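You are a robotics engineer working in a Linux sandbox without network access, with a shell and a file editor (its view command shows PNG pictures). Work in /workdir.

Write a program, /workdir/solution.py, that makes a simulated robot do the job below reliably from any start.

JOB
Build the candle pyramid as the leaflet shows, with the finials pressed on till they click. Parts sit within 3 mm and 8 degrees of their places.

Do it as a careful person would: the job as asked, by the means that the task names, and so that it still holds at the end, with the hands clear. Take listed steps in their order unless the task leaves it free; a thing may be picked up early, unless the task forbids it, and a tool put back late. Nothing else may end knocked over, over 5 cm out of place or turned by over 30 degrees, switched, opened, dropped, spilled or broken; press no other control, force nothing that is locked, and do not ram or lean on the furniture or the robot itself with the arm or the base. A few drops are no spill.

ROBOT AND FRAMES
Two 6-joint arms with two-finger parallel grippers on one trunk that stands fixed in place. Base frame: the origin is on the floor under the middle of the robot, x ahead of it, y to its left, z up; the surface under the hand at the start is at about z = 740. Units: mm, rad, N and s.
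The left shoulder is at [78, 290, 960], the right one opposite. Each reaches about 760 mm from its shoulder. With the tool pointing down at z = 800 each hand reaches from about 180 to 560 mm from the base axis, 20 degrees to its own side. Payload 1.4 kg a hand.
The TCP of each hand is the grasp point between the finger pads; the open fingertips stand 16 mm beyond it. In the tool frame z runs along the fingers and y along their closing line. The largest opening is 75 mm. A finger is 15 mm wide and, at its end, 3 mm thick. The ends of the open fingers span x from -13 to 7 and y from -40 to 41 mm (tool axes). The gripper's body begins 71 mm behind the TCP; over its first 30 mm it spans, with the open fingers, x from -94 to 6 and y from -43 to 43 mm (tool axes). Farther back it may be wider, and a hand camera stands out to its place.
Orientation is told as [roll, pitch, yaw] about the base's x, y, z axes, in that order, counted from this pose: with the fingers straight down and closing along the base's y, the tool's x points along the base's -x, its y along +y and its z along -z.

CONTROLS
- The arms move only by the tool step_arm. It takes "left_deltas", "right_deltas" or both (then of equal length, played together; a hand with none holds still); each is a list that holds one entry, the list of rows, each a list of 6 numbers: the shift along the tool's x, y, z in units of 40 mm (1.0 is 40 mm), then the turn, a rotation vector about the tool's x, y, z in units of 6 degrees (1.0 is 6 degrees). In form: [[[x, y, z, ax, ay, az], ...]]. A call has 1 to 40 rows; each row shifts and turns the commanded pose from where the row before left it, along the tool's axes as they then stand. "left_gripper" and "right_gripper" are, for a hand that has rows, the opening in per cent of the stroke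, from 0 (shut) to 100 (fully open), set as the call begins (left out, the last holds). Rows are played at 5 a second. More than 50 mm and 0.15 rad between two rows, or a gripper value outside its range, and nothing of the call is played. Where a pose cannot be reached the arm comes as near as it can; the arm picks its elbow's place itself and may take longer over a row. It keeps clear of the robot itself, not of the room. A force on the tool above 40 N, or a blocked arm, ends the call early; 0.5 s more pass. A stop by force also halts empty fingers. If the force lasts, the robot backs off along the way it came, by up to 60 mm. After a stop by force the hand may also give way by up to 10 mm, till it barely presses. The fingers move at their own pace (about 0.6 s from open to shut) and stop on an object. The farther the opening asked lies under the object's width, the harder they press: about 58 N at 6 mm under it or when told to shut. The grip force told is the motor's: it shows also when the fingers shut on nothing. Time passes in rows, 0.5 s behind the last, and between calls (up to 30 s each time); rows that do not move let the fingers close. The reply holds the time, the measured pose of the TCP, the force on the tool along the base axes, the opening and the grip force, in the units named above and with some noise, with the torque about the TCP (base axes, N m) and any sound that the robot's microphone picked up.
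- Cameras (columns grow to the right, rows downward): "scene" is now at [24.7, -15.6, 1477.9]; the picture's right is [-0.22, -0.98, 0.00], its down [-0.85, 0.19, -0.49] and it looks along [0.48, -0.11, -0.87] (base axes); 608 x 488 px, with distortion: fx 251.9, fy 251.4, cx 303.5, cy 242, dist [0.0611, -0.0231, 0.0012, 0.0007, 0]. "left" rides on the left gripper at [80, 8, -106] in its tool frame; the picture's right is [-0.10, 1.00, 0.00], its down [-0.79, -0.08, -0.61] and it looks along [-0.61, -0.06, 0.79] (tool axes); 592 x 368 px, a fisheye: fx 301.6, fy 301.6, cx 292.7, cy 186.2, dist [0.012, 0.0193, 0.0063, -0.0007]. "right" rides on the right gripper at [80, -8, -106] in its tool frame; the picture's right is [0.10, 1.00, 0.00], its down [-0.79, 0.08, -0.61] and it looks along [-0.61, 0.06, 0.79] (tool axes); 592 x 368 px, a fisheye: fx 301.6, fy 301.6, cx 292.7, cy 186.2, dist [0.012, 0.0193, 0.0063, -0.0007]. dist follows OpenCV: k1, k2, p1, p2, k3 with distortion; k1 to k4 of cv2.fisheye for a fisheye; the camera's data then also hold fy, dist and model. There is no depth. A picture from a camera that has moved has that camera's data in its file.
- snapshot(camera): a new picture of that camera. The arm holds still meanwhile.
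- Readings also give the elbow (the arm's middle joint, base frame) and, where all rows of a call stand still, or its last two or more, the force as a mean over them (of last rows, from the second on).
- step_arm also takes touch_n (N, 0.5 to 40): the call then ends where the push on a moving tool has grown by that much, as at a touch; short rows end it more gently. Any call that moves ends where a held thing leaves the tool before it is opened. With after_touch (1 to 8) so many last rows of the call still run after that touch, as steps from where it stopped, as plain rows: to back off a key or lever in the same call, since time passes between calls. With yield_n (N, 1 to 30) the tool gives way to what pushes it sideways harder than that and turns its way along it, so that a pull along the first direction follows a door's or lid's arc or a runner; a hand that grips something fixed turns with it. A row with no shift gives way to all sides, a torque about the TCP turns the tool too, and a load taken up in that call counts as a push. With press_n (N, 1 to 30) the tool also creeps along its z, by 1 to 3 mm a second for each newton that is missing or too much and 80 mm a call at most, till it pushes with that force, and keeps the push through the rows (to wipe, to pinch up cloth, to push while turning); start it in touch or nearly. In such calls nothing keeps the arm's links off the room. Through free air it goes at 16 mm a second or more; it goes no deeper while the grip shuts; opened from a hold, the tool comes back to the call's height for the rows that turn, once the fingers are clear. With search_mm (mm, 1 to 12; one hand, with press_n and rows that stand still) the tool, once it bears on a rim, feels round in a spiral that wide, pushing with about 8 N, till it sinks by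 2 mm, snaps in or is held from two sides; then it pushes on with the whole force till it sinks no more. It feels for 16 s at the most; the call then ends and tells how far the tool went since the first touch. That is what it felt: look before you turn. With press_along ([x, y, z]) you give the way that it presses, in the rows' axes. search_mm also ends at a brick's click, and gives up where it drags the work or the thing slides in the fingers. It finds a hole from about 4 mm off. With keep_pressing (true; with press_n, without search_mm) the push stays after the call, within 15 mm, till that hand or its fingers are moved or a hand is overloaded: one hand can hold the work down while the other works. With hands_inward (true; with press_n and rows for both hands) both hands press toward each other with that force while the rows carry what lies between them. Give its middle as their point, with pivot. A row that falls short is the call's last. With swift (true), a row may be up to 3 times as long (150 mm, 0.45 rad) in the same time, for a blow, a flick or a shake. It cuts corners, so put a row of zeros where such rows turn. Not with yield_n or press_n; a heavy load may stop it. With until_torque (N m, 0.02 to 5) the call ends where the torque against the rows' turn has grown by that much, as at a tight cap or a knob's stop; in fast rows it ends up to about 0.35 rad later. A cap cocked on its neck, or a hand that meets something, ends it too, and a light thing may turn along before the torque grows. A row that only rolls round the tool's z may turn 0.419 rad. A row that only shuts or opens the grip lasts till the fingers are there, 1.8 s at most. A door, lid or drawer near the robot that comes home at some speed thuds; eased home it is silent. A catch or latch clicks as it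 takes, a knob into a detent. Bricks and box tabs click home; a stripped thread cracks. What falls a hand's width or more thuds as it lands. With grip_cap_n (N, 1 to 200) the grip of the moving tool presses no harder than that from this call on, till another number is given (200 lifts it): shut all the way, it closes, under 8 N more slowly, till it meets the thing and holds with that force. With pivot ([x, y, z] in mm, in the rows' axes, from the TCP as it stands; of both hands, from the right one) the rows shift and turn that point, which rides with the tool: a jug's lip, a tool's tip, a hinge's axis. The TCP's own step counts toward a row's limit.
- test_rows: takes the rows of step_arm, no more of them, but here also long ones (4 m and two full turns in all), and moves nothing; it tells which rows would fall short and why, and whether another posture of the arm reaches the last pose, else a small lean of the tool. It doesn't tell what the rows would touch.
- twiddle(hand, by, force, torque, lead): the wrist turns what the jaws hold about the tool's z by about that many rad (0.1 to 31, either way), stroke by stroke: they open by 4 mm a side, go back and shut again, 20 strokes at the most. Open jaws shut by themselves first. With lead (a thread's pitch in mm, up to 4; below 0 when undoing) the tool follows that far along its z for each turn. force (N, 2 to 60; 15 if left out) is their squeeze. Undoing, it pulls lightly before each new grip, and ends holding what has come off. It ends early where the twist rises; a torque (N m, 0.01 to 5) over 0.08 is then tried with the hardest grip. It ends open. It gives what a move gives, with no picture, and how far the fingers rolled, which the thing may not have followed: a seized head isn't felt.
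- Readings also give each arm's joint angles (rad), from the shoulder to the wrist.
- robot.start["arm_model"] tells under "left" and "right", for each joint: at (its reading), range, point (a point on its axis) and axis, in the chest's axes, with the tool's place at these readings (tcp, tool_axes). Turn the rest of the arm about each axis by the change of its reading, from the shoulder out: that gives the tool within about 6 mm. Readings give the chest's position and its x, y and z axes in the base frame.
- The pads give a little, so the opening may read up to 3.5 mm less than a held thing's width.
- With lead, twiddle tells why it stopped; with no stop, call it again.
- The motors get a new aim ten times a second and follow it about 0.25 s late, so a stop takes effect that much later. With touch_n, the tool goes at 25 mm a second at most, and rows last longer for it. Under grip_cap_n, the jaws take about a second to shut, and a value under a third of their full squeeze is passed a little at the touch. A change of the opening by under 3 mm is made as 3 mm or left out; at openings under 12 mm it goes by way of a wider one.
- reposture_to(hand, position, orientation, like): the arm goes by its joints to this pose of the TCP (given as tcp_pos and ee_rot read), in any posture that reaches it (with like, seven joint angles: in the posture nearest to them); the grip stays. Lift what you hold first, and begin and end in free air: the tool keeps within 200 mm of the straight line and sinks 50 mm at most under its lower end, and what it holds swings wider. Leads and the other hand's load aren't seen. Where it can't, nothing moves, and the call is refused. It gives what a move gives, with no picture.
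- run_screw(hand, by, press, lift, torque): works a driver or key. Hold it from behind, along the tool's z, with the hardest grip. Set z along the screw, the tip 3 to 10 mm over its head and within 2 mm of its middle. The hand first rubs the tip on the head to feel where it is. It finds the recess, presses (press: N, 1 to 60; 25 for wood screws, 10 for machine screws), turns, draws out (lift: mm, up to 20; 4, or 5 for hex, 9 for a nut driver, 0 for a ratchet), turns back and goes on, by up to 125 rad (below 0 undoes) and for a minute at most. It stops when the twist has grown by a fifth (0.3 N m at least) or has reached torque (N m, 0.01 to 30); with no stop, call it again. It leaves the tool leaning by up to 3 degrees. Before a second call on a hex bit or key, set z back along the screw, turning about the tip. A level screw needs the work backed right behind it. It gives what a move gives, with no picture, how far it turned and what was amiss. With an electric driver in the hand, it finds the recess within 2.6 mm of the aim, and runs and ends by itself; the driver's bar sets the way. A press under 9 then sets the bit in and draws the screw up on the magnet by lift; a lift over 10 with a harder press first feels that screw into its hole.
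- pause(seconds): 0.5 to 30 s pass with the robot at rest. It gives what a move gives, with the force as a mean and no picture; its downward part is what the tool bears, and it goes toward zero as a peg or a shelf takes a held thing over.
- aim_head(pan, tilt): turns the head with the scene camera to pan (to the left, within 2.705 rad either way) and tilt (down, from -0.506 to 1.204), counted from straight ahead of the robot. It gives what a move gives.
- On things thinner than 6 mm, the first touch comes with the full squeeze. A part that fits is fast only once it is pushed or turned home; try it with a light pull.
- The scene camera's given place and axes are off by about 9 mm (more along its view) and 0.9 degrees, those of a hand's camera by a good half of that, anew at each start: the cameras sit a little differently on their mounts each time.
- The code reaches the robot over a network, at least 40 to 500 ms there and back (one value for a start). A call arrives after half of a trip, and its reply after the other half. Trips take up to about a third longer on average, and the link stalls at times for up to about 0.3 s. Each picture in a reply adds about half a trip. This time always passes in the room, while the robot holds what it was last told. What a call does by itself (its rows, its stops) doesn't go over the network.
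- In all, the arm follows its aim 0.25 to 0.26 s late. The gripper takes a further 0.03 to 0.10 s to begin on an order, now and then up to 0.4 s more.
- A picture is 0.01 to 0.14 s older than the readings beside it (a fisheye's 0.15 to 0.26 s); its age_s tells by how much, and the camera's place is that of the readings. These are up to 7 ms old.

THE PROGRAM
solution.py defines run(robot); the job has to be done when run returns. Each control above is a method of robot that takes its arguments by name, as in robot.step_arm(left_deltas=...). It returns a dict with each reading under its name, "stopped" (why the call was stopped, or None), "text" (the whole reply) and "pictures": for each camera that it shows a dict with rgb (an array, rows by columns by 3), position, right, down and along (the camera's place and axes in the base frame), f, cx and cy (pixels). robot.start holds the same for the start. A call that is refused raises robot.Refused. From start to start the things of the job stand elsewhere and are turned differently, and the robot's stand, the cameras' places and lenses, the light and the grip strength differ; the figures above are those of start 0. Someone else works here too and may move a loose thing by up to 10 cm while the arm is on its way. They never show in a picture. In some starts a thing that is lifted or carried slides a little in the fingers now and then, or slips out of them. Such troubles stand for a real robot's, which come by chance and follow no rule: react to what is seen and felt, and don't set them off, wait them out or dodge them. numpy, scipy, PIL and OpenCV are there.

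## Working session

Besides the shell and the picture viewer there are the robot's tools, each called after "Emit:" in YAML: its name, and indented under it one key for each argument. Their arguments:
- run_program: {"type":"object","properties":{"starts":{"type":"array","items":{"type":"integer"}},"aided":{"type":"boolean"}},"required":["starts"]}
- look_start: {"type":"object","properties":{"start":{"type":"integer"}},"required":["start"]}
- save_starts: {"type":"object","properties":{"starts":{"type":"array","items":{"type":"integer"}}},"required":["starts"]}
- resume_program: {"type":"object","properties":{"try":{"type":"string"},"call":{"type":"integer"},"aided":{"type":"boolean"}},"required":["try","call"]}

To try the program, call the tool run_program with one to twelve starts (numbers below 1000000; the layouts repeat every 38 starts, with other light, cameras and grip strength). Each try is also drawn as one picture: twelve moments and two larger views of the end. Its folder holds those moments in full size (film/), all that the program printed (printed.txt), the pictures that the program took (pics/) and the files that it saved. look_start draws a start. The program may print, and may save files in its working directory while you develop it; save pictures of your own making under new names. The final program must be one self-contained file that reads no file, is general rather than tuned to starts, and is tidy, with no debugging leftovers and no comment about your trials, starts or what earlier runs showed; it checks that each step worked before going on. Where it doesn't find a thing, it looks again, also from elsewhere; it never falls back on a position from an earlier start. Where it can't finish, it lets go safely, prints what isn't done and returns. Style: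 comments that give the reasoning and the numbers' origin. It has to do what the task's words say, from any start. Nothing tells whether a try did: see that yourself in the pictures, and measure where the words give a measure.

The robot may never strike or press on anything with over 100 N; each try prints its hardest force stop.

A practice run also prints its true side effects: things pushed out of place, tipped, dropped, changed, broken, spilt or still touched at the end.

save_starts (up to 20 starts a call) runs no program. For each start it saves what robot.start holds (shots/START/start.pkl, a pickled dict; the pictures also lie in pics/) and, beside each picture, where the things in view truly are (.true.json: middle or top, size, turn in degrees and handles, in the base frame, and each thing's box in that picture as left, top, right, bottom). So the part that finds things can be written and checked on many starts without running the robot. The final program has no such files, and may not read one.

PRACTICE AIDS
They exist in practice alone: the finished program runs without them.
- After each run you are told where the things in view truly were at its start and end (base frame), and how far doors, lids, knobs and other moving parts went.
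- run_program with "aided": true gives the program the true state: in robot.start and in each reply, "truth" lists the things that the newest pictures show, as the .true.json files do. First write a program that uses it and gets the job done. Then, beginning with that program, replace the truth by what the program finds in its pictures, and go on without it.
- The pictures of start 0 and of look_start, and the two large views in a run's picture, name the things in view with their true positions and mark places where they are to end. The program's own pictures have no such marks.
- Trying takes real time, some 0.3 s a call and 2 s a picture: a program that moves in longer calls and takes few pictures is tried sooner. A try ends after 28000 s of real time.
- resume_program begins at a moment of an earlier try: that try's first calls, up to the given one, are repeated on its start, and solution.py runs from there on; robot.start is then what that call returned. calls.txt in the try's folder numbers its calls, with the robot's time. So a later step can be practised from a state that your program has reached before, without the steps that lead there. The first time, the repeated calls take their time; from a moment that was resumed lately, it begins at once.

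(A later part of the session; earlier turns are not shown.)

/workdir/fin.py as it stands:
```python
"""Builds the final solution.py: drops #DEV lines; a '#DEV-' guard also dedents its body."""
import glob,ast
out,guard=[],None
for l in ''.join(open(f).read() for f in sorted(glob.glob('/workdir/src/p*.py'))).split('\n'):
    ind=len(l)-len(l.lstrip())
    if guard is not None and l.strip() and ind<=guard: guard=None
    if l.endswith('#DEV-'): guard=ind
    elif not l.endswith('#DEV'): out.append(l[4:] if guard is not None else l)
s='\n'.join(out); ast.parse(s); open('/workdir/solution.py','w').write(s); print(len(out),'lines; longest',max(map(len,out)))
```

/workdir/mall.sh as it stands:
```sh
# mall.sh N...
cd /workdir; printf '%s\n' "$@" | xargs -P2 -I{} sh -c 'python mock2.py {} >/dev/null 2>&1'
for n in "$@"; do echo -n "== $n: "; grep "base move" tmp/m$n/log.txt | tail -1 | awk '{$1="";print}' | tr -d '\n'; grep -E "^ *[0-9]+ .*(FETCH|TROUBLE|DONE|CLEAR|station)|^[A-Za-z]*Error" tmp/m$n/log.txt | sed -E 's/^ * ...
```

```bash
cd /workdir && cat src/p5_survey.py
```

```text
# ---------------------------------------------------------------- survey

# Looks for either hand: x, y to its own side, z, then in degrees the heading toward the middle,
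# the lean and a sideways tilt. They cover the bench, turn every joint both ways, and stay
# 80 mm over the tallest part, more than an arm is off before it is calibrated.
SURVEY = [(230, 330, 990, 0, -7, 0), (430, 330, 1010, -10, 8, 0), (520, 230, 1000, 60, 30, -15),
          (420, 230, 1000, 95, 6, 0), (400, 60, 1000, 85, 12, -10), (420, 60, 1010, 10, 10, 10),
          (235, 70, 990, 0, -7, 0), (380, 110, 1000, -65, 5, 15), (330, 220, 980, 40, 35, 0)]
LARGE = BASE, CROWN, WHEEL, TURNTABLE, LONG_RACK, WIDE_RACK
# The holes in which parts may stand: the part, what has the holes, and where in that the part's foot is.
SOCKETS = [(CANDLE, WIDE_RACK, [(x, y, 4) for x in (-27, 27) for y in (-72, -24, 24, 72)]),
           (PILLAR, WIDE_RACK, [(x, y, 13) for x in (-27, 27) for y in (-72, -24, 24, 72)]),
           (SHAFT, LONG_RACK, [(0, y, 4) for y in (-94.5, 94.5)]),
           (TREE, TURNTABLE, TREE_FEET), (PILLAR, BASE, PILLAR_FEET), (CANDLE, BASE, CUPS)]
COUNTS = {**dict.fromkeys(LARGE, 1), CANDLE: 4, PILLAR: 4, SHAFT: 1, TREE: 4, FINIAL: 4, LEAFLET: 1}
LEVELS = 0, 22, 9, 31, 139  # where a part may come to lie: bench, base or rack, a loose disc, turntable, crown
STANDING, SEATED = sigmas(1.5, 0.2, 0.2, 2), sigmas(0.3, 0.3, 0.15, 4)
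CALIBRATED = sigmas(0.7, 0.7, 0.1, 0.1)     # the place of a picture that the calibration has gone by


def double(thing, slack, pose=None):
    """A stand-in for the thing, for fits that are not to move it."""
    other = Thing(thing.shape, thing.pose if pose is None else pose, slack)
    other.members = thing, *thing.members
    return other


class Shot:
    """A hand's picture with the readings beside it and the fits of the things that it shows."""

    def __init__(self, arm, picture):
        self.arm, self.motors, self.sense, self.fits = arm, arm.motors, arm.sense, {}
        self.view = View(picture, arm.mount, FIXED, arm)

    def place_view(self, slack):
        calibration = self.arm.calibration
        self.view.hang(None, calibration.pose(self.motors - calibration.play * self.sense) @ self.arm.mount, slack)
        self.view.screens = [screen for screen in self.view.screens if screen.parent] + self.arm.body()
        return self.view


def find_mount(arm, shots):
    """Finds how the camera sits on the hand, from the fingers in its pictures."""
    camera = Node(arm.mount, sigmas(4, 4, 0.6, 0.6), arm)
    for shot in shots:
        shot.view.hang(camera, camera.pose, FIXED)
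    for _ in range(2):
        fits = measure([(shot.view, finger) for shot in shots[::-2] for finger in arm.fingers], arm.hand)
        camera.slack = sigmas(1, 1, 0.3, 0.3)
    if np.median([fit.quality for fit in fits]) < GOOD:
        raise Trouble(f"the {arm.name} camera does not show its fingers")
    arm.mount = camera.local
    for shot in shots:
        shot.view.screen_with(arm.hand)
        shot.place_view(FIXED)


def calibrate(shots):
    """Finds the arms' errors and the things' places on the bench that best explain all fits."""
    rows = [(shot, thing, fit) for shot in shots for thing, fit in shot.fits.items()]
    arms = list(dict.fromkeys(shot.arm for shot, _, _ in rows))
    things = list(dict.fromkeys(thing for _, thing, _ in rows))
    of_arm = np.array([arms.index(shot.arm) for shot, _, _ in rows])
    of_thing = [things.index(thing) for _, thing, _ in rows]
    motors, sense = np.array([(shot.motors, shot.sense) for shot, _, _ in rows]).swapaxes(0, 1)
    unseen = inverse(np.array([shot.arm.mount @ fit.pose for shot, _, fit in rows]))
    strengths, axes = np.linalg.eigh([fit.information for _, _, fit in rows])
    weights = axes * np.sqrt(strengths.clip(0))[:, None]
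    before, size = np.array([thing.pose for thing in things]), len(Calibration.SIZES)

    def unpacked(numbers):
        steps = numbers[size * len(arms):].reshape(-1, 3) * [20, 20, 0.3]
        return ([Calibration(arm.side, numbers[size * k:size * (k + 1)]) for k, arm in enumerate(arms)],
                frame(before[:, :3, 3] + steps * [1, 1, 0], turn_z(steps[:, 2]) @ before[:, :3, :3]))

    def misfits(numbers, trust):
        calibrations, poses = unpacked(numbers)
        tools = np.array([each.pose(motors - each.play * sense) for each in calibrations])[of_arm, range(len(rows))]
        errors = np.einsum("ni,nij->nj", twist_of(unseen @ inverse(tools) @ poses[of_thing]), weights)
        return np.r_[(errors * trust).ravel(), numbers]

    numbers, trust = np.concatenate([arm.calibration.numbers for arm in arms] + [np.zeros(3 * len(things))]), 0.1
    for _ in range(3):
        numbers = least_squares(misfits, numbers, args=(trust,), max_nfev=3, x_scale=10.0).x
        errors = misfits(numbers, 1.0)[:6 * len(rows)].reshape(-1, 6)
        # An arm repeats itself less well than a fit does, and a fit that is far off is a wrong one.
        trust = 0.4 / np.sqrt(1 + (errors ** 2).sum(1, keepdims=True) / 12 ** 2)
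    calibrations, poses = unpacked(numbers)
    for arm, calibration in zip(arms, calibrations):
        arm.calibration = calibration
        arm.drop_trim()
    for thing, pose in zip(things, poses):
        thing.hang(None, pose, STANDING)


def map_bench(evidence):
    """Over the grid: where the bench is bare, and heights for whatever else stands about."""
    green, grey = (evidence.slices(colour, 0).sum(0) for colour in ("bench", "grey"))
    seen = green[..., 1]
    bare = green[..., 0] > 0.6 * seen + 0.1
    unknown = ndimage.binary_opening((seen > 1.5) & (green[..., 0] + grey[..., 0] < 0.25 * seen), np.ones((3, 3)))
    unknown[:np.argmax(bare.sum(1) > 80) + 3] = False   # the floor before the bench
    beside = ~ndimage.binary_dilation(bare.sum(0) > 10, iterations=30)  # the next table's kit has tall rods
    return bare, np.maximum(55 * unknown, 180 * beside)


class Bench:
    """What is known of the bench: the arms, the things on it and the pictures taken of it."""

    def __init__(self, robot):
        self.robot, self.arms = robot, [Arm(robot, "left"), Arm(robot, "right")]
        self.things, self.views = [], []
        self.casts = {camera: bench_tint(picture["rgb"]) for camera, picture in robot.start["pictures"].items()}
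        self.bare = self.clutter = np.zeros(GRID.shape[:2])
        self.homes = {}         # where a thing stood before it was slid aside
        self.mirages = []       # where a closer look did not show a part
        self.mishaps = []       # the poses of the hands when there was trouble
        self.random = np.random.default_rng(0)

    def all(self, shape):
        return [thing for thing in self.things if thing.shape is shape]

    def one(self, shape):
        if not self.all(shape):
            raise Changed(f"the {shape.name} is not to be seen")
        return self.all(shape)[0]

    def whole(self, thing):
        """The thing with the parts that sit on it. Trees and wheel may turn, so they do not count for the base."""
        parts = tuple(part for part in self.things if part.foot is not None and thing in part.parent.chain()
                      and part.shape is not WHEEL and (part.shape is not TREE or part.parent is thing))
        for part in parts:
            part.reseat()
        return joined(thing, parts) if parts else thing

    def large(self):
        return [self.whole(thing) for thing in self.things if thing.shape in LARGE and not thing.parent]

    def picture(self, camera):
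        return dict(self.robot.snapshot(camera=camera)["pictures"][camera], bench=self.casts[camera])

    def head_view(self):
        picture = self.picture("scene")
        axes = Rotation.from_matrix(np.transpose([picture["right"], picture["down"], picture["along"]]))
        view = View(picture, frame(picture["position"], axes.as_matrix()), sigmas(12, 8, 0.8, 1.2))
        return self.anchored(view)

    def anchored(self, view):
        """The view, with its pose corrected by the large things that it shows."""
        measure([(view, double(thing, STANDING)) for thing in self.large()], self.things)
        view.slack = sigmas(1, 1 if self.things else 6, 0.1, 0.1)
        return view

    def survey(self, pan):
        """Calibrates both arms on the large things, then finds all the others. With a pan, all looks are varied."""
        self.things, shots = [], []
        for arm in self.arms:
            arm.calibration = Calibration(arm.side)
            arm.sweep(arm.parked, 75)
        self.robot.aim_head(pan=pan, tilt=1.05)
        overview = self.head_view()
        for shape in LARGE:
            self.find(shape, [overview], shape.rests())
        base = self.one(BASE)
        for arm in self.arms:
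            own = self.tour(arm, pan != 0)
            find_mount(arm, own)
            own.sort(key=lambda shot: -visible(shot.view, base, []))
            for shot in own:
                known = sum(len(other.fits) > 1 for other in own)
                self.sight(shot, sigmas(16, 10, 3, 2.5) / (1 + known), sigmas(4, 0.1, 0.1, 8) / (1 + known))
                if len(shot.fits) > 1 and known < 4:
                    calibrate(shots + own)
            if sum(len(shot.fits) > 0 for shot in own) < 6:
                raise Trouble(f"the {arm.name} camera shows too little to calibrate its arm")
            shots += own
            calibrate(shots)
        # In the head's one picture a tray can pass for a rack, so the racks are looked for anew in the hands'.
        self.things = [thing for thing in self.things if thing.shape not in (LONG_RACK, WIDE_RACK)]
        for shape in LARGE:
            self.find(shape, [shot.place_view(CALIBRATED) for shot in shots], shape.rests())
        for shot in shots:
            self.sight(shot, sigmas(2, 2, 0.3, 0.3), STANDING)
        calibrate(shots)
        # What the hands do not see clearly as well was a false find of the head's coarse picture.
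        self.things = [thing for thing in self.things
                       if sum(shot.fits[thing].quality > 0.6 for shot in shots if thing in shot.fits) > 1]
        self.views = [self.head_view()] + [shot.place_view(CALIBRATED) for shot in shots]
        self.find_missing()

    def find_missing(self):
        for shape in LARGE:
            self.find(shape, self.views, shape.rests())
        # The leaflet has the wall's colour, so only its edges tell where behind the base it stands.
        behind = [(0, frame(base.place + [x, y, 0]))
                  for base in self.all(BASE) for x in (160, 210) for y in range(-120, 121, 60)]
        self.find(LEAFLET, self.views[:1], [], behind)
        for shape, carrier, feet in SOCKETS:
            carriers = [thing for thing in self.all(carrier) if thing.parent or carrier is not TURNTABLE]
            # A part that was brushed may be left leaning in its hole.
            for leans in ([np.zeros(3)], 13 * DEG * level(np.arange(0, 360, 90) * DEG)):
                holes = [(0, frame(foot, turn(lean))) for thing in carriers
                         for foot in moved(thing.pose, np.array(feet)) for lean in leans]
                self.find(shape, self.views, [], holes)
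        for shaft, rack in itertools.product(self.all(SHAFT), self.all(LONG_RACK)):
            if not self.all(SLEEVE):
                self.things.append(Thing(SLEEVE, inverse(rack.pose) @ frame([*shaft.place[:2], TABLE]), FIXED, rack))
        for height, shape in itertools.product(LEVELS, (TREE, FINIAL, CANDLE, PILLAR, SHAFT)):
            self.find(shape, self.views, shape.rests(height))
        self.bare, self.clutter = map_bench(Evidence(self.views, self.things))

    def take_stock(self):
        """Looks over the bench again, from new places, forgets what is gone and looks for what is missing."""
        self.views = [self.head_view()]
        for arm in self.arms:
            for shot in self.tour(arm, True) if arm.held is None else ():
                shot.view.screen_with(arm.hand)
                self.views.append(self.anchored(shot.place_view(sigmas(2, 2, 0.3, 0.3))))
        for thing in [thing for thing in self.things if not thing.parent and thing.shape is not LEAFLET]:
            whole = self.whole(thing)
            group = [other for other in self.things if thing in other.chain()]
            self.things = [other for other in self.things if other not in group]
            quality, pose = self.try_place(whole.shape, thing.pose, 0.4)
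            if quality < GOOD and whole.members:
                # What is built on the base goes along with it.
                places = Evidence(self.views, self.things).likely_poses(whole.shape, [frame(rotation=pose[:3, :3])])
                trials = [self.try_place(whole.shape, place, 1.0) for _, place in places[:3]]
                quality, pose = max([(quality, pose)] + trials, key=lambda trial: trial[0])
            if quality > 0.7 * GOOD or whole.members:
                thing.hang(None, pose, STANDING)
                self.things += group
            else: note("  gone", thing.shape.name, thing.middle, quality)  #DEV
        self.find_spin()
        for part in self.fallen(GOOD):
            self.things = [thing for thing in self.things if part not in thing.chain()]
        self.find_missing()

    def find_spin(self):
        """Finds in the latest pictures how the turntable stands on its pin, since a touch sets it spinning."""
        for turntable in [thing for thing in self.all(TURNTABLE) if thing.foot is not None]:
            whole = self.whole(turntable)
            views = self.best_views(whole, self.views)[:3]
            for view in views:
                view.hang(None, view.pose, view.slack)
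            trials = [double(whole, SEATED, whole.pose @ frame(rotation=turn_z(spin * DEG)))
                      for spin in range(0, 360, 12)]
            # Outline that is in the wrong place counts against a spin. A change has to gain about one hole's worth.
            fits = [measure([(view, trial) for view in views], self.things) for trial in trials]
            merits = [sum((fit.quality - 0.3) * fit.count for fit in each) + 6 * (each is fits[0]) for each in fits]
            note("  spin", (bearing(trials[np.argmax(merits)].pose[:3, 0]) - bearing(turntable.pose[:3, 0])) / DEG, np.int32(np.sort(merits)[::-1][:4] - merits[0]))  #DEV
            turntable.hang(turntable.parent, trials[np.argmax(merits)].pose, SEATED)
            turntable.reseat()

    def fallen(self, least):
        """The loosely standing parts of the pyramid that the latest pictures show with less than that quality."""
        def quality(part):
            views = [view for view in self.best_views(part, self.views) if visible(view, part, self.things) > 0.4]
            fits = measure([(view, double(part, 2 * SEATED)) for view in views], self.things)
            return max([fit.quality for fit in fits if fit.count > 2 * Fit.FEWEST] or [GOOD])

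        qualities = {part: quality(part)
                     for shape in (TREE, PILLAR, CANDLE) for part in self.all(shape) if part.foot is not None}
        note("  fallen", *["%s%d" % (part.shape.name[:2], 100 * q) for part, q in qualities.items()])  #DEV
        return [part for part in qualities if qualities[part] < least]

    def try_place(self, shape, pose, doubt):
        views = self.best_views(Thing(shape, pose, FIXED), self.views)
        return self.try_pose(shape, pose, views, doubt) if views else (GOOD, pose)

    def tour(self, arm, varied):
        shots, rise = [], max([0] + [thing.top - TABLE - 170 for thing in self.things
                                     if thing.shape is not LEAFLET and thing.parent not in self.arms])
        for x, y, z, *degrees in SURVEY + varied * self.random.uniform(-1, 1, (len(SURVEY), 6)) * [20, 30, 0, 15, 3, 0]:
            heading, lean, tilt = np.array(degrees) * DEG * [-arm.side, 1, arm.side]
            angles = arm.angles_at(frame([x, y * arm.side, z + rise], attitude(heading, lean) @ turn_x(tilt)))
            if leeway(angles) > 0.04 or not varied:
                arm.sweep(angles, 75)
                shots.append(Shot(arm, self.picture(arm.name)))
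        arm.sweep(arm.parked)
        return shots

    def sight(self, shot, view_slack, thing_slack):
        """Fits the things in one of the survey's pictures. Their places are left to the calibration."""
        shot.place_view(view_slack)
        shown = [thing for thing in self.things if visible(shot.view, thing, []) > 0.45]
        fits = measure([(shot.view, double(thing, thing_slack)) for thing in shown], shown)
        shot.fits = {thing: fit for thing, fit in zip(shown, fits) if fit.quality > GOOD}

    def find(self, shape, views, rests, places=None):
        """Looks for the things of that shape that are not known yet: in those resting poses, or at those places."""
        found, count = [], COUNTS[shape] - len(self.all(shape))
        if count > 0 and places is None:
            taller = [thing for thing in self.things if thing.top > TABLE + moved(rests[0], shape.middle)[2]]
            places = Evidence(views, taller).likely_poses(shape, rests)[:count + 3]
        for score, pose in places if count > 0 else ():
            thing = Thing(shape, pose, FIXED)
            best = self.best_views(thing, views)
            if best:
                pose = max((self.try_pose(shape, guess, best[:2], 1.0) for guess in guesses(shape, pose, rests)),
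                           key=lambda trial: trial[0])[1]
                score -= 0.2 * sum(np.linalg.norm(thing.middle - mirage) < 15 for mirage in self.mirages)
                found.append((*self.try_pose(shape, pose, best, 0.4), score))
        if found: note("  find", shape.name, *["%.2f/%.2f@%s" % (q, s, moved(p, shape.middle).round().astype(int).tolist()) for q, p, s in sorted(found, key=lambda t: -t[0] - t[2])[:count + 1]])  #DEV
        for quality, pose, score in sorted(found, key=lambda trial: -trial[0] - trial[2]):
            thing = Thing(shape, pose, STANDING)
            # Slim outlines fit other things' edges by chance with up to 0.48.
            if quality > (0.5 if shape.lying else GOOD) and len(self.all(shape)) < COUNTS[shape] and self.can_be(thing):
                self.things.append(thing)

    def can_be(self, thing):
        """Whether the thing rests on something and is not within another."""
        skin = moved(thing.pose, thing.shape.skin[::5])
        core, borne = (skin + thing.middle) / 2, skin[:, 2].min() < TABLE + 6
        for other in self.things:
            outer, inner = (other.shape.distance(moved(inverse(other.pose), points)) for points in (skin, core))
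            same = other.shape is thing.shape and np.linalg.norm(thing.middle - other.middle) < 14
            if same or (inner < 0).mean() > 0.3:
                return False
            borne |= outer.min() < 5 and other.shape is not LEAFLET
        return borne

    def best_views(self, thing, views):
        merits = [visible(view, thing, self.things) ** 2 / np.linalg.norm(view.place - thing.middle) for view in views]
        return [views[k] for k in np.argsort(merits)[:-6:-1] if merits[k] > 0.2 * max(merits)]

    def try_pose(self, shape, pose, views, doubt):
        """Fits the shape near the pose, leaving the views as they are; gives the mean quality and the fitted pose."""
        leaning = 0.2 < tilt_of(pose) < 1.4     # that leaves more freedom, so it has to fit better
        propped = leaning or tilt_of(pose) > 1 and not shape.is_small
        up, tilt = (3, 8) if propped else (0.3, 0.5)
        slack = sigmas(max(5, shape.reach / 10), up, tilt, 15 if shape.reach < 110 else 6)
        thing = Thing(shape, pose, doubt * slack)
        before = {node: node.local for view in views for node in view.chain()}
        fits = measure([(view, thing) for view in views], self.things)
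        for node, local in before.items():
            node.local = local
        return np.mean([fit.quality for fit in fits]) - 0.06 * leaning, thing.pose


def guesses(shape, pose, rests):
    """The poses to try at a place that the colours point to, since they say little about the turn."""
    middle = moved(pose, shape.middle) * [1, 1, 0] + UP * TABLE
    if not rests:
        return [pose]
    if shape.is_small:
        # A tree may have toppled against a rack.
        rests = rests + [shape.resting(60 * DEG, rests[0][2, 3])] * (shape is TREE)
        return [frame(middle, turn_z(spin * DEG)) @ rest
                for rest in rests for spin in range(0, 360 if tilt_of(rest) else 1, 45)]
    spins = [0, 180] if tilt_of(pose) else np.arange(3) * 120 / shape.repeats if shape.repeats > 2 else [0]
    return [frame(middle, turn_z(spin * DEG)) @ shifted(pose, -middle) for spin in spins]
```

```bash
cd /workdir && tail -14 runs/rf2015/log.txt | cut -c1-180; tail -3 tmp/rf2015.out; time timeout 560 bash mall.sh 5 10 
```

```text
  58   find tree 0.72/0.60@[312, -178, 767] 0.67/0.57@[344, -308, 767] 0.62/0.61@[677, -15, 767] 0.63/0.57@[577, -345, 767]
  58   find finial 0.85/0.68@[304, -64, 748] 0.80/0.70@[497, -351, 748] 0.84/0.65@[382, -333, 748] 0.75/0.66@[321, -351, 748] 0.44/0.44@[422, 343, 748]
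  58 CHECKPOINT survey
  58   base move base [0. 0. 0.] -14.00 25.00 4.19
  58   base move base [-17.32  10.     0.  ] -14.00 18.32 4.20
  58   base move base [-20.   0.   0.] -14.00 15.35 4.19
  58   base move base [-17.32 -10.     0.  ] -14.00 9.91 4.19
  58   base move base [0. 0. 0.] -28.00 7.29 4.23
  58   base move base [0. 0. 0.] 28.00 4.08 4.22
  58   base move base [-17.32  10.     0.  ] 28.00 3.31 4.22
  58   base move base [-34.64  20.     0.  ] -28.00 2.91 4.25
  58   base move base [-40.   0.   0.] -28.00 2.77 4.23
  58   base move base [0. 0. 0.] -42.00 2.35 4.30
  58   base move base [0. 0. 0.] 42.00 2.01 4.28
== 5: tu2 tr1 tr6 tr6 tr6 pi1 pi1 pi1 pi1 ca2 ca2 ca2 ca2 cr2 fi3 fi8 fi14 S fi4 fi17 S fi4 fa1 va1 DONE cpu=74 mem=300
== 10: FileNotFoundError: [Errno 2] No such file or directory: '/workdir/tmp/survey_10.pkl' 
real	1m14.293s
user	1m16.138s
sys	0m0.599s
```

```bash
cd /workdir && ls tmp/survey_*.pkl; time timeout 560 bash mall.sh 3 31; python fin.py && python -m pyflakes solution.py 2>&1 | head; grep -n "DEV\|note(\|checkpoint" solution.py | head
```

```text
tmp/survey_0.pkl
tmp/survey_1.pkl
tmp/survey_11.pkl
tmp/survey_13.pkl
tmp/survey_16.pkl
tmp/survey_18.pkl
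tmp/survey_2.pkl
tmp/survey_2025.pkl
tmp/survey_22.pkl
tmp/survey_25.pkl
tmp/survey_28.pkl
tmp/survey_3.pkl
tmp/survey_31.pkl
tmp/survey_35.pkl
tmp/survey_5.pkl
tmp/survey_7.pkl
== 3:  base move long rack [25. 0. 0.] 0.00 13.55 4.42tu1 tr1 tr2 tr2 tr22 pi1 pi1 pi1 pi1 ca3 ca2 ca2 ca2 cr1 fi8 fi20 S fi4 fi21 S fi5 fi26 S fi4 fa1 va1 DONE cpu=128 mem=336
== 31:  base move base [0. 0. 0.] -42.00 3.98 4.42tu2 tr3 tr2 tr2 tr2 pi2 pi1 pi2 pi2 ca11 ca5 ca2 ca2 cr2 fi4 fi5 fi7 fi12 fa2 va5 DONE cpu=153 mem=328
2789 lines; longest 120
python3.13: No module named pyflakes
real	2m34.814s
user	4m38.953s
sys	0m2.783s
```

```bash
cd /workdir && cp solution.py tmp/final_v3.py && rm -rf tmp/src_bak12 && cp -r src tmp/src_bak12
```

```text
(no output)
```

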